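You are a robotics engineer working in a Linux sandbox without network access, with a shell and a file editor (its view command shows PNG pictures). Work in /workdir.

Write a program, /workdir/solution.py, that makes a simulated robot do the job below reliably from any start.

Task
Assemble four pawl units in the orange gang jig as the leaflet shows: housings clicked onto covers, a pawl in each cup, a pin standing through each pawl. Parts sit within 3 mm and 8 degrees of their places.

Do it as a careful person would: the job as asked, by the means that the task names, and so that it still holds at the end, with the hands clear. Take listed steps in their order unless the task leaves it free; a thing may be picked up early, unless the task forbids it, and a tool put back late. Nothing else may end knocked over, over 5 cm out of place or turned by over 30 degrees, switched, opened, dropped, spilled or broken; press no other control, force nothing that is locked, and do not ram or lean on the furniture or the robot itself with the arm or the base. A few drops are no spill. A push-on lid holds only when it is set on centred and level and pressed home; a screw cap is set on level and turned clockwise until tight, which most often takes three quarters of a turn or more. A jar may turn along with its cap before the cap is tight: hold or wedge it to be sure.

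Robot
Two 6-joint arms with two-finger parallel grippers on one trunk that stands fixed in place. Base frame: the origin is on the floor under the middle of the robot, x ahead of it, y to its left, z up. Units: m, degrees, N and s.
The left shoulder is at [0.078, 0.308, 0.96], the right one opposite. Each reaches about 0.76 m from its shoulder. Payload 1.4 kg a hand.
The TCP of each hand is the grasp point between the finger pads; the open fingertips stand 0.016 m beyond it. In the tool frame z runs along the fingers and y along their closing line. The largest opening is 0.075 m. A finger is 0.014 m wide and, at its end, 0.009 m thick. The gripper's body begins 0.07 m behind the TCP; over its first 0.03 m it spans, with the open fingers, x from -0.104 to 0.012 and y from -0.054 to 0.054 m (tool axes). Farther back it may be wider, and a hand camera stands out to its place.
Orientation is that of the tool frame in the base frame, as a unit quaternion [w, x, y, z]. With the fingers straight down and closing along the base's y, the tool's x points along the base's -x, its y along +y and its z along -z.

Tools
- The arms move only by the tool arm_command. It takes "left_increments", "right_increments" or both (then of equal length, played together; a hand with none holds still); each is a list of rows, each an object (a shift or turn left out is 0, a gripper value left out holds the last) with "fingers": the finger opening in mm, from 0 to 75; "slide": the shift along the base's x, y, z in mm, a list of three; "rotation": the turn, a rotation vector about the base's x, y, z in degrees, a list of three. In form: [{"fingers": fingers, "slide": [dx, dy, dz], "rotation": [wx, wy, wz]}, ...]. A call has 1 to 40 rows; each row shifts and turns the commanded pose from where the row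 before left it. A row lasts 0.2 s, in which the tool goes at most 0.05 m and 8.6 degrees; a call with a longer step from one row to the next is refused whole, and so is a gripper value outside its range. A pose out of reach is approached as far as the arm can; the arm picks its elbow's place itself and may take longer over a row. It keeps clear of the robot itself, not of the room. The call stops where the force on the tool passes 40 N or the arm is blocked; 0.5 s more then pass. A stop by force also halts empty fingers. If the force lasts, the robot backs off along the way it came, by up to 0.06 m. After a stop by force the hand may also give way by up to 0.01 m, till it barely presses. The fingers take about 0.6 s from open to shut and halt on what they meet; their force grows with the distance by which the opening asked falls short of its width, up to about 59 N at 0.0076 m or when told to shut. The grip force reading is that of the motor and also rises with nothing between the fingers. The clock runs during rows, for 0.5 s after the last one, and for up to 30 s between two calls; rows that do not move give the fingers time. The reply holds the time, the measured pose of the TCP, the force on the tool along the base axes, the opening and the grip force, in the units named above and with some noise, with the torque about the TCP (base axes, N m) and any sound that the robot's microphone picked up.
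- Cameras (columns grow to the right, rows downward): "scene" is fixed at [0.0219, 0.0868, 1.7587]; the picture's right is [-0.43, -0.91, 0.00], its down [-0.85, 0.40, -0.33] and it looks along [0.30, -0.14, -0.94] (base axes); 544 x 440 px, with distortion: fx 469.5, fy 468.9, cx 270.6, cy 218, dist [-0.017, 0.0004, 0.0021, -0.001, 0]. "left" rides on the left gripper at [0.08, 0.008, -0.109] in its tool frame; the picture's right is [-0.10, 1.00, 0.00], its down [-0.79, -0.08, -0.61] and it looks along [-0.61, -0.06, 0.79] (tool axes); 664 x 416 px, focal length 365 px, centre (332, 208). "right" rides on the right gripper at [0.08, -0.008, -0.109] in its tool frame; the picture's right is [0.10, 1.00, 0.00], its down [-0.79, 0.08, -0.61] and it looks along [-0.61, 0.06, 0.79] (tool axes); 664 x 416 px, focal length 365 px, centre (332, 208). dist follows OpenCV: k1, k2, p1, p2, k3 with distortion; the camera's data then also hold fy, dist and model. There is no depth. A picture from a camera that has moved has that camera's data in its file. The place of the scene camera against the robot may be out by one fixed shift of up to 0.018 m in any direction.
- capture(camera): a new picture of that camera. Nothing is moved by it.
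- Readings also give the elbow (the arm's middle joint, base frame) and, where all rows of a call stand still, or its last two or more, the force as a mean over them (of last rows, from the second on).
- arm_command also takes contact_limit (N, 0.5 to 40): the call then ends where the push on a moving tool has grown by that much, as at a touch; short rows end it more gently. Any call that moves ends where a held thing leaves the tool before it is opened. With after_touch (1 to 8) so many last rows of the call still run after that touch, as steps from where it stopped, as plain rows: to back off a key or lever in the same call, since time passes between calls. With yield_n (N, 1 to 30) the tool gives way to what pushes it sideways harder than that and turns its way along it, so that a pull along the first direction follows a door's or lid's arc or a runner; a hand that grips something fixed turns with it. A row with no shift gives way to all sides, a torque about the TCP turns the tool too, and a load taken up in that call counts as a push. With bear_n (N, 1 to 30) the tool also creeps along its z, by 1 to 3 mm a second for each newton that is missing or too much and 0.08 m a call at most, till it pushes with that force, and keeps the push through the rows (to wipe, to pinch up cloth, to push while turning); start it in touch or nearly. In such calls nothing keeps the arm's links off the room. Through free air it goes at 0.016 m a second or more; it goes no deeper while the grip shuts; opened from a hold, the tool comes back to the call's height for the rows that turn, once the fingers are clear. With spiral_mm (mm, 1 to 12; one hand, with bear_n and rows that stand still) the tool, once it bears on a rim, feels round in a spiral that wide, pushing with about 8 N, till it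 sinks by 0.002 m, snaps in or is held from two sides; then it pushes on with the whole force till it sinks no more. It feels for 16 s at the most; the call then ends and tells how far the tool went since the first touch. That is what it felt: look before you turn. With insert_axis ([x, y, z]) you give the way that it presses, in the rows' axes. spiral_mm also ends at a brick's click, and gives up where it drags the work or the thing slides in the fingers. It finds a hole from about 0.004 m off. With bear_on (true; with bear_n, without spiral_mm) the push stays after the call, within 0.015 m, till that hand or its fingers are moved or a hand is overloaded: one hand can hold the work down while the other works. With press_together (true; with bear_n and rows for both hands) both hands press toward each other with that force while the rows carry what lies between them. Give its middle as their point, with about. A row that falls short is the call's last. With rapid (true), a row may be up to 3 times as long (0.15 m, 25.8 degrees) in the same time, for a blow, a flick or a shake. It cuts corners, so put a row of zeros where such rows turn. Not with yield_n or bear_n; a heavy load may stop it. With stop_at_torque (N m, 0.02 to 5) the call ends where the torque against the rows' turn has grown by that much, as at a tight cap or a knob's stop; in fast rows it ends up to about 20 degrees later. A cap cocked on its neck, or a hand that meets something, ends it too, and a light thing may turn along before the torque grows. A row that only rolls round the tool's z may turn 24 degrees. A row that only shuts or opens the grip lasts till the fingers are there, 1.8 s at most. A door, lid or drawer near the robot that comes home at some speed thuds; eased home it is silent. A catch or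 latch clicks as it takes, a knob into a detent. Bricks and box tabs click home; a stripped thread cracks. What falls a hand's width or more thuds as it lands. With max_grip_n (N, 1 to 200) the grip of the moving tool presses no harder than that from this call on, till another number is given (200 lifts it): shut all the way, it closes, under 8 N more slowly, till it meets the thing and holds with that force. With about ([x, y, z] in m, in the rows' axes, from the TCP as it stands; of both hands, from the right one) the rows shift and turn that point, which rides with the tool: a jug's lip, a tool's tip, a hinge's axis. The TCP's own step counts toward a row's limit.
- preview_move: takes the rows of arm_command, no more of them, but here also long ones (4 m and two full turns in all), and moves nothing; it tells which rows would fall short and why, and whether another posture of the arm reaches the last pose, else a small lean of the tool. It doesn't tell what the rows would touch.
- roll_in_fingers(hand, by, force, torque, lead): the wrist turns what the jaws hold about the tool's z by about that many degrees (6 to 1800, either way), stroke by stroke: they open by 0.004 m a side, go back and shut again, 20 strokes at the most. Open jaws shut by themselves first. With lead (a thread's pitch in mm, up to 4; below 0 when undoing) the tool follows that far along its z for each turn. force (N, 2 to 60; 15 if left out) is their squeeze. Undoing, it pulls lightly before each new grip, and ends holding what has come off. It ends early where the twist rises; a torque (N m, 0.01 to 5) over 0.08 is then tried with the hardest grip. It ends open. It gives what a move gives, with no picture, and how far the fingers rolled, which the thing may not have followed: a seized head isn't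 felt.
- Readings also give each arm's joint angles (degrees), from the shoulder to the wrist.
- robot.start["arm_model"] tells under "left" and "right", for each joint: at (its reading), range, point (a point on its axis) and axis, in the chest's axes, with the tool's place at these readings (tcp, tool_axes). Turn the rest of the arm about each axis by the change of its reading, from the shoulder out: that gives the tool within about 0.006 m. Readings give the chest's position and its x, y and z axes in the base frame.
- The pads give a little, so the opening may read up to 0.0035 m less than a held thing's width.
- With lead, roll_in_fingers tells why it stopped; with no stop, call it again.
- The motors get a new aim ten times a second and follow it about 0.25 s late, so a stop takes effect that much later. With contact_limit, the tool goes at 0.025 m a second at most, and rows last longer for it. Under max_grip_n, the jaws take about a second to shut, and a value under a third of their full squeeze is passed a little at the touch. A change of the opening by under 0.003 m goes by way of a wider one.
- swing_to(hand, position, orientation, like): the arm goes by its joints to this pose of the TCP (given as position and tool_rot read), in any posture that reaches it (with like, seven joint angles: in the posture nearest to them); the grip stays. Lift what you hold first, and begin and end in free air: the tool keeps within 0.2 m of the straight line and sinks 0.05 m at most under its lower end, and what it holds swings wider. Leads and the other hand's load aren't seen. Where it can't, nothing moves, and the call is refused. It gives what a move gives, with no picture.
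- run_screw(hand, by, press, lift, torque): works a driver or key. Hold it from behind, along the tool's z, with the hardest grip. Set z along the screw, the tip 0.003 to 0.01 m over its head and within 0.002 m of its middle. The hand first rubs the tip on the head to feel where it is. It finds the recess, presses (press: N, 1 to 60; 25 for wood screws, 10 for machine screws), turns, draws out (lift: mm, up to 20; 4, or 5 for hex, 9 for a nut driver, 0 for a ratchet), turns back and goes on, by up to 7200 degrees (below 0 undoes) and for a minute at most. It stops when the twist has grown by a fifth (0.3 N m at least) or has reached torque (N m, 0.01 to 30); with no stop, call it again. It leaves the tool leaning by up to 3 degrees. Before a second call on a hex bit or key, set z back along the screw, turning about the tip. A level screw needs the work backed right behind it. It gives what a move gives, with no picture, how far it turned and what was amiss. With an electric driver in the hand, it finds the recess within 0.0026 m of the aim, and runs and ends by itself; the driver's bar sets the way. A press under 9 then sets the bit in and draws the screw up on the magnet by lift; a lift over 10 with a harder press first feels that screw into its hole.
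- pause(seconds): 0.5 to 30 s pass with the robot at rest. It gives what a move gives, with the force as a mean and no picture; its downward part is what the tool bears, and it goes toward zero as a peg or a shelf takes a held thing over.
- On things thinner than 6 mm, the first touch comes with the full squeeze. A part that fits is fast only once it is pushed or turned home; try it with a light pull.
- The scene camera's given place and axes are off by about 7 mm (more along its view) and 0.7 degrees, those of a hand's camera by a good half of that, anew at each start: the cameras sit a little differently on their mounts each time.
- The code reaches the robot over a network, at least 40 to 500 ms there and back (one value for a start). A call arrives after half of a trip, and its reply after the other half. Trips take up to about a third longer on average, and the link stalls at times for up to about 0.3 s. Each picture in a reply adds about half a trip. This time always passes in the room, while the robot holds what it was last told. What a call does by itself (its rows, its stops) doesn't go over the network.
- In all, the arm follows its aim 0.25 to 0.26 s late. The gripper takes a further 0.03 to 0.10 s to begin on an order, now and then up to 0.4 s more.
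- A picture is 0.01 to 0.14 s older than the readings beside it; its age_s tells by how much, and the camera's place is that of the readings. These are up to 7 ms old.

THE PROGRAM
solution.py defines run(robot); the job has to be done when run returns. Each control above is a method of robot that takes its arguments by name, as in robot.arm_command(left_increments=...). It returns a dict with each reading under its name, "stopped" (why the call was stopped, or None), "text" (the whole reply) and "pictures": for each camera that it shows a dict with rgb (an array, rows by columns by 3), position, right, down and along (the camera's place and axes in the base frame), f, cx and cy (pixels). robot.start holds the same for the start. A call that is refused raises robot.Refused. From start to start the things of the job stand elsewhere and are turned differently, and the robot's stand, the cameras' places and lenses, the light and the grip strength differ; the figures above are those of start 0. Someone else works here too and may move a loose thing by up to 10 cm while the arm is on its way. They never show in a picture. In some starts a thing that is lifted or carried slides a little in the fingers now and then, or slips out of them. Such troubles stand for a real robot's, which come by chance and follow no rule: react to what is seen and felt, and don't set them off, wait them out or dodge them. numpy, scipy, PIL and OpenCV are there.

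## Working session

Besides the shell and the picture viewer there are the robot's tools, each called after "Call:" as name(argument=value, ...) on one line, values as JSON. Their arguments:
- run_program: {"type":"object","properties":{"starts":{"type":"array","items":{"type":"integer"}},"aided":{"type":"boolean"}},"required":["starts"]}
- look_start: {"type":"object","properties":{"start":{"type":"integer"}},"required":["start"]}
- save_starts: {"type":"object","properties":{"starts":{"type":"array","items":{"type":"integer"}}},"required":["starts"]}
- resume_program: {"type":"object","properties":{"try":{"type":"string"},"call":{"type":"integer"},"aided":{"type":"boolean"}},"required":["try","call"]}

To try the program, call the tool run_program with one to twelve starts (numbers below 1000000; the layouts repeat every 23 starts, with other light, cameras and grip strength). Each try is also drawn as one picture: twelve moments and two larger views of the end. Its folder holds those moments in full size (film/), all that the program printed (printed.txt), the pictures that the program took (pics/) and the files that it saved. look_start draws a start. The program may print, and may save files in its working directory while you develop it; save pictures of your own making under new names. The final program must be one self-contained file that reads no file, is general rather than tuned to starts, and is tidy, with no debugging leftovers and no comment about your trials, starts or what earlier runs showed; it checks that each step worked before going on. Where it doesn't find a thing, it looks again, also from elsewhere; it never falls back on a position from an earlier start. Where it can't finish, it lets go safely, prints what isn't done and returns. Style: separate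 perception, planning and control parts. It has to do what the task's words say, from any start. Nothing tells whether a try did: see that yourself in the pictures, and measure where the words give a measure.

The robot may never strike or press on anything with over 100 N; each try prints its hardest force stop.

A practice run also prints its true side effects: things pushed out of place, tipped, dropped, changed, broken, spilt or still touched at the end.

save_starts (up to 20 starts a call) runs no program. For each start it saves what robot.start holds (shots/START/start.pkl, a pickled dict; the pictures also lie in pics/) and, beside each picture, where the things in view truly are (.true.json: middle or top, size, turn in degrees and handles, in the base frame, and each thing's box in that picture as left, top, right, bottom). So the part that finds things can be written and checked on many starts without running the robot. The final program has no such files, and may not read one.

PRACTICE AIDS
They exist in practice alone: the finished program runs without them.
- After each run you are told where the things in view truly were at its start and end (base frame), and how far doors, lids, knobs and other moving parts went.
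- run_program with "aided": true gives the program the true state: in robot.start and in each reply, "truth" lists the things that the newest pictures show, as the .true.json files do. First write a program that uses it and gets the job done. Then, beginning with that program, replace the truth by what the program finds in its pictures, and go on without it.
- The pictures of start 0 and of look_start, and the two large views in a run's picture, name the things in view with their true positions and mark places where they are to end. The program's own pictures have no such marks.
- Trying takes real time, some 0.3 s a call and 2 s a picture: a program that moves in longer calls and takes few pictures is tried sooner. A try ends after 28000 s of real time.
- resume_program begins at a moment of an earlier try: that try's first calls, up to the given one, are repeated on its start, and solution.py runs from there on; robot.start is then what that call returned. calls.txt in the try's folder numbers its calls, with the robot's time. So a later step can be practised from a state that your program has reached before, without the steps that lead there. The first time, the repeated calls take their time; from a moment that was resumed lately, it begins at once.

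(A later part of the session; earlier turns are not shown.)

```bash
cd /workdir; cat src/g_plan.py
```

```text
# ============================================================================
# Planning
# ============================================================================

FINGERTIP = 17.3
# The room that a finger takes up, as boxes (low corner, high corner) with y counted from its inner face.
FINGER_BOXES = (((-7, 0, 5.3), (7, 9, FINGERTIP)), ((-32.5, 0, -12.7), (8, 10.2, 5.3)), ((-74, 0, -60), (8, 26, -12.7)))
# The hand behind its fingers as rounded boxes (low corner, high corner, radius): palm, wrist, camera.
BULK = (((-104, -54, -100), (12, 54, -60), 3), ((-75, -25, -235), (-15, 25, -100), 30),
        ((20, -10, -122), (87, 10, -118), 26))
ROBOT_STAND = (190, 145)
DOWNWARD = np.diag([-1.0, 1, -1])
# A pawl that is let go at one of these leans falls onto its flat side; beyond TOPPLED it lies on its edge.
LEANS = (0, 12, 24, 34, 42, 48)
TOPPLED = 65

Grasps = collections.namedtuple("Grasps", "poses widths costs")
Move = collections.namedtuple("Move", "side grasp width goal direct")
Shove = collections.namedtuple("Shove", "side start end edge")


def hand_rotations(yaws, tilts):
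    """Tool axes with level pads; a positive tilt points the fingers away from the camera."""
    return turn(UP, np.multiply(yaws, DEG)) @ turn(LEFT, np.multiply(tilts, -DEG)) @ DOWNWARD


def box_distance(points, low, high):
    return np.linalg.norm(points - np.clip(points, low, high), axis=-1)


def finger_distance(points, width):
    """Distance of points in the tool's axes from the fingers."""
    folded = np.where(LEFT, np.abs(points) - width / 2, points)
    return np.min([box_distance(folded, low, high) for low, high in FINGER_BOXES], axis=0)


def hand_distance(points, width):
    boxes = [box_distance(points, low, high) - radius for low, high, radius in BULK]
    return np.min([finger_distance(points, width), *boxes], axis=0)


def hand_corners(width):
    """The hand's outermost points, each with a radius."""
    finger = np.vstack([grid(*zip(low, high), [0]) for low, high in FINGER_BOXES]) + (0, width / 2, 0, 0)
    table = np.vstack([finger, finger * (1, -1, 1, 1), *(grid(*zip(low, high), [r]) for low, high, r in BULK)])
    return table[:, :3], table[:, 3]


class Obstacles:
    """The bench, the wall on its right, the robot's own stand and the bodies that stand on the bench."""

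    def __init__(self, scene, ignore=()):
        self.bodies = [body for body in scene.standing() if body not in ignore]
        self.margins = [10 * (body.kind == "leaflet") for body in self.bodies]
        self.unseen_leaflet, self.wall = not scene.one("leaflet"), scene.bench()[0, 1] + 25

    def distance(self, points):
        """Distance of points from the nearest body or the stand."""
        nearest = np.linalg.norm(np.maximum(points[..., ::2] - ROBOT_STAND, 0), axis=-1)
        for body, margin in zip(self.bodies, self.margins):
            nearest = np.minimum(nearest, body.shape.distance(apply(inv(body.pose), points)) - margin)
        return nearest

    def clearance(self, tools, width, load=None):
        """How far the hand stays from everything at each pose, with the points of a load if given."""
        corners, radii = hand_corners(width)
        if load is not None:
            corners, radii = np.r_[corners, load], np.r_[radii, np.zeros(len(load))]
        corners = apply(tools, corners)
        distances = np.min([self.distance(corners), corners[..., 2], corners[..., 1] - self.wall], axis=0)
        if self.unseen_leaflet:
            distances = np.minimum(distances, np.maximum(550 - corners[..., 0], corners[..., 2] - 290))
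        nearest = (distances - radii).min(1)
        for body, margin in zip(self.bodies, self.margins):
            close = (body.shape.distance(apply(inv(body.pose), corners)) - radii).min(1) < 45
            if close.any():
                points = apply(inv(tools[close]) @ body.pose, body.shape.skin).astype(np.float32)
                nearest[close] = np.minimum(nearest[close], hand_distance(points, width).min(1) - margin)
        return nearest


def grasp_family(kind, width, line, yaws, tilts, depths, shifts, purchase):
    """Grasps that pinch a part along a line of contact, as rows (pose, width, cost).

    For each way of holding the hand and each depth of the fingertips beyond the line's middle, it
    keeps the sideways shift that covers the most of the line without touching the rest of the part.
    """
    line, skin = np.linspace(*line, 15), shape_of(kind).skin
    for yaw, tilt, depth in grid(yaws, tilts, depths):
        rotation = hand_rotations(yaw, tilt)
        poses = pose(line[7], rotation) @ pose(grid(shifts, [0], [depth - FINGERTIP]))
        points = apply(inv(poses), skin[np.linalg.norm(skin - line[7], axis=1) < width / 2 + 40])
        free = np.min([finger_distance(points, width + more).min(1) for more in (1.2, 6, 12)], axis=0) > 0.5
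        x, _, z = np.moveaxis(apply(inv(poses), line), -1, 0)
        inset = np.min([FINGERTIP - z, FINGER_BOXES[0][1][0] - np.abs(x)], axis=0)
        covered = free * ramp(inset, 0, 2).mean(1) * np.linalg.norm(line[-1] - line[0])
        best = np.argmax(covered - 0.01 * np.abs(shifts))
        if covered[best] > 0.35 * purchase:
            yield poses[best], width, 3 * max(0, 1 - covered[best] / purchase)


@functools.cache
def grasps_of(kind):
    around, tilts, shifts = np.arange(0, 360, 15), np.arange(-32, 49, 8), np.arange(-8, 8.1, 1)
    if kind == "cover":
        rows = [*grasp_family(kind, 2 * BODY_RADIUS, ((0, 0, 12), (1, 0, 18)), (0, 180), tilts, (4, 6), shifts, 5.5),
                *((frame, width, cost + 3) for frame, width, cost in grasp_family(
                    kind, 69.7, ((5.8, 0, 12), (5.8, 0, 17)), (90, 270), tilts, (5,), shifts, 4))]
    elif kind == "housing":
        rows = grasp_family(kind, 22.44, ((0, 0, 21), (0, 0, 34)), around, tilts, (3, 6), shifts, 11)
    elif kind == "pawl":
        rows = grasp_family(kind, 7.6, ((0, 0, 3.4), (0, 0, PAWL_HEIGHT)), around, np.arange(-128, 129, 8),
                            (-0.3, 0.8, 1.8), shifts, 3.5)
    else:
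        rows = grasp_family(kind, 4.92, ((0, 0, PIN_LENGTH - 2), (0, 0, PIN_LENGTH)), around, (-8, 0, 8, 16),
                            (4.5,), shifts, 2)
    return Grasps(*map(np.array, zip(*rows)))


def approach_width(width):
    return min(75, width + (8 if width < 10 else 16))


def release_width(width):
    return min(75, width + (6 if width < 10 else 9))


def reach_costs(rig, tools):
    """What it costs to work at tool poses; infinite where the arm cannot, or cannot lift from there."""
    costs = np.full(tools.shape[:-2], np.inf)
    upright = (tools[..., 2, 2] < -0.6) & (rig.outward * tools[..., 1, 3] > -200)
    slack = np.minimum(*(rig.chain.slack(rig.rough_postures(raised(tools[upright], lift))) for lift in (0, 60)))
    lean = np.arccos(np.clip(-tools[upright][:, 2, 2], -1, 1)) / DEG
    costs[upright] = np.where(slack > 2.5, (lean / 28) ** 2 + (np.maximum(11 - slack, 0) / 5) ** 2, np.inf)
    return costs


def shun_costs(side, tools, shunned):
    """The cost of tool poses that are like earlier ones, given as (side, pose), from which nothing came."""
    costs = np.zeros(len(tools))
    for other, tool in shunned:
        offsets = inv(tool) @ tools
        costs += 2.5 * (other == side) * (np.linalg.norm(offsets[:, :3, 3], axis=1) < 15) \
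            * (np.linalg.norm(rotvec(offsets), axis=1) < 12 * DEG)
    return costs


class Router:
    """Finds the cheapest way to bring a part to one of some goals, at once or by way of a set-down."""

    SET_DOWN = 4.0

    def __init__(self, scene, part, start, goals, goal_costs, stages=(), shunned=()):
        self.rigs, self.obstacles = scene.rigs, Obstacles(scene, [part])
        self.grasps = grasps_of(part.kind)
        self.count, self.goal_costs = len(self.grasps.poses), np.reshape(goal_costs, (-1, 1))
        self.places = np.array([start, *goals, *stages])
        self.goals, self.stages = slice(1, 1 + len(goals)), slice(1 + len(goals), None)
        self.costs = np.full((len(self.places), len(SIDES) * self.count), np.inf)
        self.checked = np.zeros((len(self.places), self.count), bool)
        self.own = np.tile(self.grasps.costs, len(SIDES))
        self._estimate(slice(0, self.goals.stop))
        self.costs[0] += np.concatenate([shun_costs(side, start @ self.grasps.poses, shunned) for side in SIDES])

    def _estimate(self, rows):
        tools = self.places[rows, None] @ self.grasps.poses
        self.costs[rows] = np.hstack([reach_costs(self.rigs[side], tools) for side in SIDES])

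    def _check(self, place, ranking):
        """Adds the cost of tight clearance to the likeliest grasps at a place that are still unchecked."""
        ranking = np.where(self.checked[place], np.inf, ranking.reshape(len(SIDES), -1).min(0))
        batch = np.argsort(ranking)[:12]
        for width in set(self.grasps.widths[batch]):
            chosen = batch[np.isfinite(ranking[batch]) & (self.grasps.widths[batch] == width)]
            if len(chosen):
                tools = self.places[place] @ self.grasps.poses[chosen]
                opened = approach_width(width) if place == 0 else release_width(width)
                room = np.min([self.obstacles.clearance(raised(tools, lift), opening) for lift, opening
                               in ((0, width), (0, opened), (8, opened), (22, opened))], axis=0)
                self.costs[place].reshape(len(SIDES), -1)[:, chosen] += \
                    np.where(room > 0.3, 3 * np.exp(-np.maximum(room, 0) / 1.5), np.inf)
                self.checked[place, chosen] = True

    def _legs(self, staged):
        """The cheapest route by the present estimates: its cost, and its legs as (from, to, option)."""
        picking, placing = self.costs[0] + self.own, self.costs[self.goals] + self.goal_costs
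        goal, option = np.unravel_index(np.argmin(picking + placing), placing.shape)
        best = picking[option] + placing[goal, option], [(0, 1 + goal, option)]
        if staged:
            there, onward = picking + self.costs[self.stages], self.costs[self.stages] + self.own + placing.min(0)
            distances = np.linalg.norm(self.places[self.stages, None, :3, 3] - self.places[:2, :3, 3], axis=2)
            totals = there.min(1) + np.minimum(onward.min(1), 50 + distances[:, 1] / 20) + distances.sum(1) / 400
            stage = np.argmin(totals)
            if totals[stage] + self.SET_DOWN < best[0]:
                place, option = self.stages.start + stage, onward[stage].argmin()
                legs = [(0, place, there[stage].argmin()), (place, 1 + placing[:, option].argmin(), option)]
                best = totals[stage] + self.SET_DOWN, legs[:1 + (onward[stage].min() < 50)]
        return best

    def _search(self, staged):
        for _ in range(400):
            cost, legs = self._legs(staged)
            unchecked = [(place, start, end) for start, end, option in legs for place in (start, end)
                         if not self.checked[place, option % self.count]]
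            if not np.isfinite(cost) or not unchecked:
                return cost, legs
            place, start, end = unchecked[0]
            self._check(place, self.costs[start] + self.costs[end] + self.own)
        return np.inf, []

    def first_move(self):
        """The route's first move, which is `direct` if it ends on a goal; None if there is no way."""
        cost, legs = self._search(False)
        if cost > self.SET_DOWN + 2 and len(self.places) > self.stages.start:
            self._estimate(self.stages)
            cost, legs = self._search(True)
        if not np.isfinite(cost):
            return None
        _, end, option = legs[0]
        side, grasp = divmod(option, self.count)
        return Move(SIDES[side], self.grasps.poses[grasp], self.grasps.widths[grasp], self.places[end],
                    end < self.goals.stop)


def free_spots(scene, part, count):
    """Bare places on the bench, spread evenly."""
    (near, right), (_, left) = scene.bench()
    spots = grid(np.arange(near + 65, 620, 12), np.arange(right + 150, left - 150, 12), [9])
    room = Obstacles(scene, [part]).distance(spots) - part.shape.radius
    merit, chosen = np.where(room > 6, np.minimum(room, 45), 0), []
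    while merit.any() and len(chosen) < count:
        chosen.append(spots[np.argmax(merit - spots[:, 0] / 30 - 1e3 * (merit == 0))] * (1, 1, 0))
        merit[np.linalg.norm(spots[:, :2] - chosen[-1][:2], axis=1) < 55] = 0
    return np.reshape(chosen, (-1, 3))


def resting_poses(part, spots, rotations):
    """The part turned in each way, with its middle over each spot and its lowest point just off the table."""
    frames = pose(rotation=rotations)
    middles = apply(frames, part.shape.middle[None])[:, 0]
    middles[:, 2] = apply(frames, part.shape.corners)[..., 2].min(1) - 0.5
    return pose(spots[:, None] - middles, rotations).reshape(-1, 4, 4)


def spare_places(scene, part):
    """Where a part can be left upright for a while: a pin in the rack, the others on the bare table."""
    yaws = turn(UP, np.arange(0, 360, 30) * DEG)
    if part.kind != "pin":
        return resting_poses(part, free_spots(scene, part, 14), yaws)
    feet = apply(scene.one("rack").pose, grid([0], SLOTS, [RACK_FLOOR]))
    feet = feet[Obstacles(scene, [part]).distance(feet + (PIN_LENGTH - 2) * UP) > 4]
    return pose(feet[:, None], yaws).reshape(-1, 4, 4)


def plan_move(scene, part, goals, goal_costs, shunned):
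    """The next move toward a goal. A tipped part, other than a pin, is first stood up on the bare table."""
    tilt = tilt_of(part.pose)
    if tilt < 12 or part.kind == "pin":
        return Router(scene, part, part.pose, goals, goal_costs, spare_places(scene, part), shunned).first_move()
    spots, yaws = free_spots(scene, part, 14), turn(UP, np.arange(0, 360, 30) * DEG)
    spots = spots[np.argsort(np.linalg.norm(spots - part.middle, axis=1) + spots[:, 0])[:5]]
    leans = np.array([lean for lean in LEANS[:None if part.small else 2] if lean < tilt])
    rotations = (yaws[:, None] @ turn(unit(np.cross(part.pose[2, :3], UP)), leans * DEG)).reshape(-1, 3, 3)
    costs = np.tile((leans / 20) ** 2, len(spots) * len(yaws))
    stages = resting_poses(part, spots, yaws @ part.pose[:3, :3]) if tilt > TOPPLED else ()
    move = Router(scene, part, part.pose, resting_poses(part, spots, rotations), costs, stages, shunned).first_move()
    return move and move._replace(direct=False)


def plan_shove(scene, pawl, shunned, swerves=(-18, 0, 18), depth=3.2):
    """A stroke of the shut fingers that meets a pawl `depth` under its top; None if there is no room for one.

    With no swerve it runs toward the flat side, onto which it tips a lying pawl. The hand leans
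    into the stroke, so that the hub can rise behind the fingers' leading edge.
    """
    corners, obstacles = apply(pawl.pose, pawl.shape.corners), Obstacles(scene, [pawl])
    top = corners[corners[:, 2] > corners[:, 2].max() - 1].mean(0)
    heading = np.arctan2(-pawl.pose[1, 2], -pawl.pose[0, 2]) / DEG
    options = []
    for swerve, lean, face in grid(swerves, (16, 22, 28), (90, 180, 270)):
        way, upright = turn(UP, (heading + swerve) * DEG) @ AHEAD, hand_rotations(heading + swerve + face, 0)
        edge = way @ upright * FINGER_BOXES[0][1] + FINGERTIP * UP
        stroke = top - depth * UP + np.outer(np.linspace(-9, 15, 5), way)
        tools = pose(stroke, turn(np.cross(UP, way), lean * DEG) @ upright) @ pose(-edge)
        landing = (top + np.outer((7, 12, 17), way)) * (1, 1, 0) + (corners[:, 2].min() + 6) * UP
        if obstacles.distance(landing).min() > 4:
            for side, rig in scene.rigs.items():
                cost = reach_costs(rig, tools).max() + shun_costs(side, tools[:1], shunned)[0]
                options.append((cost + abs(swerve) / 20 + (28 - lean) / 5, side, tools, edge))
    for cost, side, tools, edge in sorted(options, key=lambda option: option[0]):
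        if np.isfinite(cost) and obstacles.clearance(np.r_[tools, raised(tools[::4], 20)], 0).min() > 1:
            return Shove(side, tools[0], tools[-1], edge)
    return None


def tool_for(rig, place):
    """The tool pose at which the hand has its load at a place, or at each of many."""
    return place @ inv(rig.held.pose) @ rig.hand.pose


def load_pose(rig):
    return rig.camera() @ rig.held.pose


def foot_of(rig):
    """The origin of what the hand holds, in the tool's axes."""
    return (inv(rig.hand.pose) @ rig.held.pose)[:3, 3]


def plan_release(scene, rig, places, costs):
    """The number of the cheapest place at which the hand can leave its load as it lies; None if there is none."""
    tools, obstacles = tool_for(rig, places), Obstacles(scene)
    costs = costs + reach_costs(rig, tools)
    for index in np.argsort(costs)[:min(60, np.isfinite(costs).sum())]:
        if obstacles.clearance(raised(tools[index], (0, 8, 22)), release_width(rig.width)).min() > 0:
            return index
    return None


def plan_transit(scene, rig, goal):
    """Tool poses by way of which the hand gets to a goal, lifting as little as is safe; None if there are none."""
    obstacles, start = Obstacles(scene), rig.tool()
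    load = apply(inv(rig.hand.pose) @ rig.held.pose, thinned(rig.held.shape.skin, 8)) if rig.held else None
    ends = obstacles.clearance(np.array([start, goal]), rig.width, load)
    shares = np.linspace(0, 1, 13)[:, None]

    def is_clear(tools):
        postures = rig.rough_postures(np.array(tools))
        if rig.chain.slack(postures[1:]).min() < 1:
            return False
        for k, (first, second) in enumerate(zip(postures, postures[1:])):
            path = rig.rough_tools(first + shares * (second - first))
            needed = np.minimum(12, np.minimum(*(end - 1 + 0.15 * np.linalg.norm(path[:, :3, 3] - tool[:3, 3], axis=1)
                                                 for end, tool in zip(ends, (start, goal)))))
            if (obstacles.clearance(path, rig.width, load) < needed).any():
                return False
        return True

    short = np.linalg.norm((goal - start)[:2, 3]) < 25
    for detour in ([], [pose((330, 180 * rig.outward, 240), DOWNWARD)]):
        for height in (0, 60, 90, 115, 145, 180)[0 if short else 2:]:
            lifted = [raised(tool, height - tool[2, 3]) if height > tool[2, 3] + 3 else None for tool in (start, goal)]
            tools = [tool for tool in (lifted[0], *detour, lifted[1], goal) if tool is not None]
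            if is_clear([start, *tools]):
                return tools
    return None


def parking_pose(scene, rig):
    """A high pose on the arm's own side."""
    return pose((270, np.clip(450 * rig.outward, *(scene.bench()[:, 1] + (125, -100))), 240), DOWNWARD)


def plan_view(scene, rig, target, distance, yaw=0, tilt=0, avoid=()):
    """The cost and the tool pose of a view of a point, as near as may be to a wanted yaw and tilt.

    The point shows just above the fingertips. Directions near those in `avoid` cost more.
    """
    options = grid(np.arange(-150, 151, 15), np.arange(-30, 41, 10), distance * np.array([1, 1.15, 1.35, 1.7]))
    rotations = hand_rotations(options[:, 0], options[:, 1])
    camera = inv(rig.hand.pose)
    sight = rotations @ camera[:3, :3] @ unit((0, -0.29, 1))
    tools = pose(target - options[:, 2:] * sight - rotations @ camera[:3, 3], rotations)
    slack = rig.chain.slack(rig.rough_postures(tools))
    costs = ((options[:, 0] - yaw) / 40) ** 2 + ((options[:, 1] - tilt) / 20) ** 2 \
        + 6 * (options[:, 2] / distance - 1) + (np.maximum(10 - slack, 0) / 5) ** 2
    for direction in avoid:
        costs += 6 * ramp(sight @ direction, np.cos(28 * DEG), 1)
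    costs[slack < 3] = np.inf
    obstacles = Obstacles(scene)
    for batch in np.array_split(np.argsort(costs)[:np.isfinite(costs).sum()], 30):
        if len(batch):
            rays = target - np.linspace(25, 120, 20)[:, None] * sight[batch, None]
            room = np.min([obstacles.clearance(tools[batch], width) for width in (rig.width, 40, 75)], axis=0)
            good = (room > 14) & (obstacles.distance(rays).min(1) > 4)
            if good.any():
                return costs[batch[good][0]], tools[batch[good][0]]
    return np.inf, None
```

```bash
cd /workdir; cat src/h_arm.py src/i_job.py src/j_hands.py
```

```text
# ============================================================================
# Control
# ============================================================================

class Trouble(Exception):
    """A step did not work out; the job goes on from what is seen next."""


class Lag:
    """How far each joint rests behind its command: a bias, a share of its load, and its friction."""

    def __init__(self):
        self.terms = np.tile([0, 0, 0.25 * DEG], (6, 1))
        self.cov = np.tile(np.diag([0.4, 0.1, 0.15]) ** 2 * DEG ** 2, (6, 1, 1))

    def predict(self, causes):
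        return (self.terms * causes).sum(1)

    def doubt(self, degrees):
        self.cov[:, 0, 0] += (degrees * DEG) ** 2

    def learn(self, causes, lags):
        leverage = np.einsum("jab,jb->ja", self.cov, causes)
        gains = leverage / ((leverage * causes).sum(1, keepdims=True) + (0.1 * DEG) ** 2) * np.abs(causes[:, 2:])
        self.terms += gains * np.clip(lags - self.predict(causes), -DEG, DEG)[:, None]
        self.cov -= gains[:, :, None] * leverage[:, None]
        self.cov[:, 2, 2] += (0.02 * DEG) ** 2


class Arm:
    """Moves one hand to true poses, making up for the soft joints."""

    def __init__(self, robot, scene, side):
        self.robot, self.scene, self.side, self.rig = robot, scene, side, scene.rigs[side]
        self.aim = self.sent = tool_pose(robot.start, side)
        self.lag, self.parked, self.snaps, self.gripped = Lag(), False, 0, 0.0

    def command(self, rows, **options):
        try:
            reply = self.robot.arm_command(**{self.side + "_increments": rows}, **options)
        except self.robot.Refused as refusal:
            self.aim = self.sent
            raise Trouble("a move was refused: %s" % refusal) from refusal
        self.sent = self.aim
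        self.rig.follow(tool_pose(reply, self.side))
        self.rig.open_to(1000 * reply[self.side + "_width"])
        self.snaps += "snap" in reply["text"]
        if reply["stopped"]:
            self.aim = self.sent = tool_pose(reply, self.side)
            self.lag.doubt(0.5)
            raise Trouble("the arm was stopped: %s" % reply["stopped"])
        return reply

    def look(self):
        return self.scene.observe(self.side, self.robot.capture(camera=self.side)["pictures"][self.side])

    def eased(self):
        """The commanded pose that leaves each joint where it is, in the middle of its friction."""
        chain, joints = self.rig.chain, self.rig.joints
        return chain.forward(joints + self.lag.predict(np.c_[np.ones(6), chain.loads(joints), np.zeros(6)]))

    def fingers(self, width, **options):
        self.command(self.rows_to(self.eased()) + [{"fingers": float(width)}], **options)

    def path(self, end, straight, pace):
        """Postures from here to `end` that start and stop gently, at most `pace` millimetres apart."""
        chain, start = self.rig.chain, self.rig.joints
        first, last = chain.forward(start), chain.forward(end)
        for count in itertools.count(3):
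            shares = np.sin(np.linspace(0, np.pi / 2, count + 1))[:, None] ** 2
            postures = start + shares * (end - start)
            if straight:
                turns = Rotation.from_rotvec(shares * rotvec(inv(first) @ last)).as_matrix()
                line = chain.inverse(pose(first[:3, 3] + shares * (last - first)[:3, 3], first[:3, :3] @ turns))
                postures += np.nan_to_num(line - line[0] - shares * (line[-1] - line[0]))
            tools = chain.forward(postures)
            steps = inv(tools[:-1]) @ tools[1:]
            if np.linalg.norm(steps[:, :3, 3], axis=1).max() < pace \
                    and np.linalg.norm(rotvec(steps), axis=1).max() < min(7.2, pace / 3) * DEG:
                return postures[1:]

    def move(self, tool, straight=True, pace=15, touching=False):
        """Goes to a pose. A move that may end `touching` something tells nothing of the joints' lag."""
        chain, start, end = self.rig.chain, self.rig.joints, self.rig.posture(tool)
        if not chain.slack(end) > 0.5:
            raise Trouble("a pose is out of reach")
        directions = np.sign(end - start) * (np.abs(end - start) > 0.04 * DEG)
        rows, self.parked = [], False
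        for posture in self.path(end, straight, pace):
            causes = np.c_[np.ones(6), chain.loads(posture), directions]
            commanded = posture + self.lag.predict(causes)
            rows += self.rows_to(chain.forward(commanded))
        for first in range(0, len(rows), 39):
            reply = self.command(rows[first:first + 39] + [{}])
        self.lag.doubt(0.02 + 0.004 * np.linalg.norm(end - start) / DEG)
        if not touching:
            self.lag.learn(causes, commanded - self.rig.joints)
        return reply

    def rows_to(self, aim):
        """Rows that take the commanded pose to a new one, in the robot's own smallest steps."""
        slide, rotation = (aim - self.aim)[:3, 3], rotvec(aim @ inv(self.aim)) / DEG
        count = int(max(np.linalg.norm(slide) / 49, np.linalg.norm(rotation) / 8.5)) + 1
        slide, rotation = np.round(slide / count, 1), np.round(rotation / count, 2)
        self.aim = pose(self.aim[:3, 3] + count * slide, rot(count * rotation * DEG) @ self.aim[:3, :3])
        return [{"slide": slide.tolist(), "rotation": rotation.tolist()} for _ in range(count)]

    def shift(self, offset, rows=1):
        """Shifts the commanded pose as it stands, so that each joint keeps its lag."""
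        self.command([row for _ in range(rows) for row in self.rows_to(pose(offset / rows) @ self.aim)])

    def creep(self, tool, point, across, along):
        """Nudges a point of the tool to within `across` and `along` the vertical of where a pose has it.

        It sinks only while it is nearly on line. Returns whether it got there; where something
        holds it up, it stays in light touch with that.
        """
        target, lowest, stalled = apply(tool, point), np.inf, 0.0
        for _ in range(45):
            miss = target - apply(self.rig.tool(), point)
            off = np.linalg.norm(miss[:2])
            if off < across and abs(miss[2]) < along:
                return True
            if -miss[2] < lowest - 0.9 or miss[2] > -along:
                lowest, stalled = -miss[2], 0.0
            if stalled > 6.5:
                self.shift(3.5 * UP, 2)
                break
            step = np.r_[unit(miss[:2]) * np.clip(0.5 * off, 0.5, 1) * (off > 0.7 * across),
                         np.sign(miss[2]) * np.clip(0.5 * abs(miss[2]), 0.5, 1.4) * (abs(miss[2]) > along)]
            strain = (apply(self.aim, point) - apply(self.eased(), point))[:2]
            wound = np.linalg.norm(strain + step[:2]) > max(5, np.linalg.norm(strain))
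            if step[2] < 0 and (wound or stalled > 2.5):
                step = -1.4 * UP
            elif step[2] < 0 and off > across + 0.5:
                step[2] = 0
            elif wound:
                break
            self.shift(step)
            stalled -= min(step[2], 0)
        return False

    def travel(self, tool, fingers=None):
        """Goes to a pose over and around whatever is in the way."""
        tools = plan_transit(self.scene, self.rig, tool)
        if tools is None:
            raise Trouble("no clear way was found")
        for waypoint in tools:
            far = np.linalg.norm((waypoint - self.rig.tool())[:2, 3]) > 10 or apart(waypoint, self.rig.tool())[1] > 5
            self.move(waypoint, not far, 42 if far else 25)
        if fingers is not None and abs(fingers - self.rig.width) > 1:
            self.fingers(fingers)

    def park(self):
        if not self.parked:
            self.travel(parking_pose(self.scene, self.rig))
            self.parked = True


class Lookout:
    """Takes the cameras to where they are needed, and finds things."""

    # The hand's yaw and tilt for a series of pictures from different directions.
    ANGLES = ((0, -10), (50, 10), (-50, 10), (0, 25), (85, -5), (-85, -5), (25, 0))

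    def __init__(self, robot):
        self.scene = Scene(robot.start)
        self.arms = {side: Arm(robot, self.scene, side) for side in SIDES}
        self.leads, self.rounds = collections.defaultdict(list), 0

    def use(self, side):
        """An arm, once the other one is out of its way."""
        for other in self.arms.values():
            if other.side != side:
                other.park()
        return self.arms[side]

    def view(self, target, distance, **wishes):
        """A picture of a point, by whichever arm can take it best; None if neither can."""
        plans = {side: plan_view(self.scene, rig, target, distance, **wishes) for side, rig in self.scene.rigs.items()}
        side = min(plans, key=lambda side: plans[side][0] + 3 * self.arms[side].parked
                   - self.scene.rigs[side].outward * target[1] / 100)
        return self.view_from(side, plans[side][1])

    def view_from(self, side, tool):
        if tool is None:
            return None
        arm = self.use(side)
        if plan_transit(self.scene, arm.rig, tool) is None:
            return None
        arm.travel(tool, fingers=75)
        return arm.look()

    def close_views(self, target, distance, count, first=0):
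        """Pictures of a point from several directions."""
        views = []
        for yaw, tilt in np.roll(self.ANGLES, -first, 0)[:count]:
            seen_along = [unit(target - view.pose[:3, 3]) for view in views]
            views += filter(None, [self.view(target, distance, yaw=yaw, tilt=tilt, avoid=seen_along)])
        return views

    def lacks(self, *kinds):
        return any(len(self.scene.all(kind)) < (len(STATIONS) if kind in PARTS else 1) for kind in kinds)

    def sweep(self, places, distance, yaw=0, kinds=None):
        """Looks at places (x, y to the arm's own side) with each arm; given kinds, only while one is lacking."""
        for side, rig in self.scene.rigs.items():
            for x, y in places:
                if kinds is None or self.lacks(*kinds):
                    target = np.array([x, rig.outward * y, 0])
                    view = self.view_from(side, plan_view(self.scene, rig, target, distance, rig.outward * yaw)[1])
                    if view:
                        discover(self.scene, view)

    def survey(self):
        """Finds the fixtures, covers and housings, and notes where the small parts should be."""
        scene = self.scene
        for arm in self.arms.values():
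            discover(scene, arm.look())
        self.sweep(((340, 380), (340, 60), (480, 120), (500, 380), (660, 330), (660, 60)), 340)
        if not scene.one("leaflet"):
            discover_leaflet(scene, scene.views)
        self.search_bench("jig", "strip", "rack", "cover", "housing")
        if self.lacks("jig", "strip", "rack"):
            raise Trouble("the jig, the pawls' strip or the pins' rack was not found")
        self.leads["pawl"] = [apply(scene.one("strip").pose, (-5, y, 10)) for y in (-40, 40)]
        for y in SLOTS:
            scene.put_on(Body("pin", None), scene.one("rack"), flat_pose(0, y, RACK_FLOOR), spread(0.3, (1.5, 1.5, 0)))

    def search_bench(self, *kinds):
        for yaw in (-40, 40):
            self.sweep(grid((300, 450, 600, 740), (0, 220, 440)), 280, yaw + 15 * (self.rounds % 3), kinds)

    def search_around(self, kind, place):
        if kind == "pawl":
            discover_pawls(self.scene, self.close_views(place, 185, 3, self.rounds), place, 110)
        elif kind != "pin":
            for yaw, tilt in np.roll(self.ANGLES, -self.rounds, 0)[:3]:
                view = self.lacks(kind) and self.view(place * (1, 1, 0), 300, yaw=yaw, tilt=tilt)
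                if view:
                    discover(self.scene, view)

    def search(self, kind, widely):
        """Looks for the unknown parts of a kind where they were last seen or should be, or else all over."""
        leads, self.leads[kind] = self.leads[kind], []
        for place in leads:
            if self.lacks(kind):
                self.search_around(kind, place)
        if not (widely and self.lacks(kind)):
            return
        self.rounds += 1
        if kind == "pawl":
            strip, jig = self.scene.one("strip"), self.scene.one("jig")
            places = [*grid(range(290, 720, 140), range(-420, 600, 140), [10]), jig.pose[:3, 3] + 26 * UP]
            places.sort(key=lambda place: np.linalg.norm(place - [strip.middle, *leads][-1]))
            for place in [*leads, *apply(strip.pose, grid([0], SLOTS, [10])), *places]:
                if self.lacks(kind):
                    self.search_around(kind, place)
        elif kind != "pin":
            self.search_bench(kind)

    def lose(self, part):
        """Forgets a part, and notes where to look for it."""
        self.leads[part.kind].append(part.middle if part.middle[2] < 70 else part.middle * (1, 1, 0) + 10 * UP)
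        self.scene.forget(part)

    def check_doubts(self):
        """Has a good look at each loose part that the latest pictures did not show where it was."""
        for part in [part for part in self.scene.standing() if part.loose and part.misses > 1]:
            views = self.close_views(part.middle, 185 if part.small else 260, 2)
            if views and not any(view.scores.get(part, (0, 0))[0] > 0.5 for view in views):
                self.lose(part)
            part.misses = 0


class Handler:
    """Picks parts up and sets them down, steering by the hand's camera."""

    HOVER = {"cover": 45, "housing": 45, "pawl": 32, "pin": 32}
    GRIP = {"cover": 25, "housing": 30, "pawl": 25, "pin": 45}
    # Where a part is aimed on each try, in millimetres along and across the pads.
    SEARCH = ((0, 0), (0, 0), (0.9, 0), (-0.9, 0), (0, 0.7), (0, -0.7), (1.7, 0), (-1.7, 0), (0, 0))

    def __init__(self, lookout):
        self.lookout, self.scene = lookout, lookout.scene

    def watch(self, arm, touched=(), force=0.3):
        """Takes a picture, allowing that the load and the bodies that it may have touched have moved."""
        if arm.rig.held:
            if arm.rig.width < arm.gripped - 2.5:
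                raise Trouble("the %s has left the fingers" % arm.rig.held.kind)
            self.scene.stir(arm.rig, force * np.array([0.3, 0.1, 0.3]), force * np.array([0.5, 1.5, 0.5]))
        for body in touched:
            self.scene.belief.loosen(body, force ** 2 * spread(0.6, (1.2, 1.2, 4 if body.small else 2)))
        return arm.look()

    def steer(self, arm, wanted, point, across, along, touched=()):
        """Brings a point of the tool to where `wanted`, the tool's pose by the newest picture, has it."""
        for _ in range(4):
            miss = apply(arm.rig.tool(), point) - apply(wanted(), point)
            if np.linalg.norm(miss[:2]) < across and abs(miss[2]) < along:
                return
            free = arm.creep(wanted(), point, 0.8 * across, 0.8 * along)
            self.watch(arm, touched)
            if not free:
                return

    def confirm(self, arm, part):
        """Takes a picture, which must show a part where it is thought to be."""
        share, length = arm.look().scores.get(part, (0, 0))
        if share < 0.4 and length > 30:
            self.lookout.lose(part)
            raise Trouble("a %s is not where it was" % part.kind)

    def grip(self, part, move, suits=lambda rig: True):
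        """Closes the hand on a part, and does so again while the grip is shallow or isn't one that `suits`."""
        arm = self.lookout.use(move.side)
        rig, opening = arm.rig, approach_width(move.width)

        def grasp(lift=0):
            return raised(part.pose @ move.grasp, lift)

        arm.travel(grasp(self.HOVER[part.kind]), opening)
        self.confirm(arm, part)
        for last_try in (False, False, True):
            arm.move(grasp(12 if part.small else 18), pace=7)
            self.confirm(arm, part)
            arm.move(grasp(3 if part.small else 1.5), pace=7)
            arm.look()
            self.steer(arm, grasp, FINGERTIP * UP, *((1.3, 1.0) if part.small else (1.8, 1.6)))
            arm.fingers(0, max_grip_n=self.GRIP[part.kind])
            rig.unsettle(0.3)
            if abs(rig.width - move.width + 1) < (2.2 if part.small else 3.5):
                self.scene.grab(rig, part)
                arm.gripped = rig.width
                self.watch(arm)
                shortfall = -(inv(move.grasp) @ tool_for(rig, np.eye(4)))[2, 3]
                if last_try or shortfall < (2 if part.small else 3.5) and suits(rig):
                    return arm
                self.scene.let_go(rig, 0.5, 2)
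            self.scene.belief.loosen(part, spread(0.7, 2))
            arm.fingers(opening)
        raise Trouble("the fingers did not get hold of a %s" % part.kind)

    def lift(self, arm, height):
        arm.move(raised(arm.rig.tool(), height), pace=8)

    def pick(self, part, move, suits):
        arm = self.grip(part, move, suits)
        self.lift(arm, self.HOVER[part.kind])
        self.watch(arm)
        return arm

    def line_up(self, arm, place, across, touched):
        """Brings the load to the pose that `place` gives by the newest picture."""
        rig = arm.rig
        if apart(tool_for(rig, place()), rig.tool())[0] > 30:
            arm.travel(tool_for(rig, raised(place(), 22)))
            self.watch(arm, touched)
        arm.move(tool_for(rig, raised(place(), 1)), pace=7)
        self.watch(arm, touched)
        self.steer(arm, lambda: tool_for(rig, place()), foot_of(rig), across, 2, touched)

    def sink(self, arm, place, across, touched):
        """Lowers the load to a pose, or till it touches, and looks."""
        rig = arm.rig
        if rig.held.small:
            arm.creep(tool_for(rig, place), foot_of(rig), across, 0.7)
        else:
            arm.move(tool_for(rig, raised(place, -1.5)), pace=4, touching=True)
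        rig.unsettle(0.5)
        self.watch(arm, touched, 1)

    def aims(self, arm, tries):
        """Small shifts of a pose, one for each try."""
        for offset in self.SEARCH[:tries]:
            yield pose(arm.rig.tool()[:3, :2] @ offset * (1, 1, 0) * (1 if arm.rig.held.small else 1.5))

    def lower(self, arm, place, entry, across, play, touched=(), tries=6):
        """Lines the load up at the height `entry` over its place, and brings it down to within `play` of that."""
        for shift in self.aims(arm, tries):
            self.line_up(arm, lambda: shift @ raised(place(), entry), across, touched)
            self.sink(arm, shift @ place(), across, touched)
            rest = inv(place()) @ load_pose(arm.rig)
            if rest[2, 3] < play and tilt_of(rest) < 8:
                return True
            self.lift(arm, max(entry - rest[2, 3], 0) + 6)
            self.watch(arm, touched, 1)
        return False

    def thread(self, arm, place, pawl, housing):
        """Leads a pin through a pawl's bore, and with the pawl on into the hole in the cup's floor."""
        rig, mouth, touched = arm.rig, SEATS["pawl"] + PAWL_HEIGHT - SEATS["pin"], (pawl, housing)

        def bore(height):
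            return pose(0.75 * (apply(pawl.pose, PAWL_HEIGHT * UP) - place()[:3, 3]) * (1, 1, 0) + height * UP) @ place()

        def foot():
            return (inv(place()) @ load_pose(rig))[:3, 3]

        def entered():
            return foot()[2] < mouth - 3 and np.hypot(*foot()[:2]) < 5

        for shift in self.aims(arm, len(self.SEARCH)):
            if not entered():
                self.line_up(arm, lambda: shift @ bore(mouth + 4), 0.8, touched)
                self.sink(arm, shift @ bore(mouth - 5.5), 0.8, touched)
            if entered():
                self.steer(arm, lambda: tool_for(rig, shift @ raised(place(), mouth - 6)), foot_of(rig), 0.7, 2.2,
                           touched)
                self.sink(arm, shift @ raised(place(), -0.8), 0.7, touched)
                if foot()[2] < 2.5:
                    return True
            self.lift(arm, 4.5)
            self.watch(arm, touched, 1)
        return False

    def press(self, arm):
        """Bears down on the load, and harder as long as it hasn't snapped home."""
        rest, snaps = arm.aim, arm.snaps
        for needed, depth in ((True, 13), (True, 13), (False, 12), (False, 10)):
            if needed or arm.snaps == snaps:
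                arm.shift(-depth * UP, 6)
        arm.shift((rest - arm.aim)[:3, 3], 4)

    def release(self, arm):
        """Opens the hand, and draws it up and away."""
        rig, part = arm.rig, arm.rig.held
        self.scene.let_go(rig, 1, 3)
        arm.fingers(release_width(rig.width + 1) + 2 * (part.kind == "pin"))
        rig.unsettle(0.3)
        self.lift(arm, self.HOVER[part.kind])

    def shove(self, pawl, stroke):
        arm, planned = self.lookout.use(stroke.side), pawl.middle

        def at(tool, lift=0):
            return pose(pawl.middle - planned + lift * UP) @ tool

        arm.travel(at(stroke.start, 30), 0)
        self.confirm(arm, pawl)
        arm.move(at(stroke.start, 3), pace=7)
        arm.look()
        self.steer(arm, lambda: at(stroke.start), stroke.edge, 2, 0.9)
        self.lookout.lose(pawl)
        arm.shift((stroke.end - stroke.start)[:3, 3], 8)
        self.lift(arm, 30)
```

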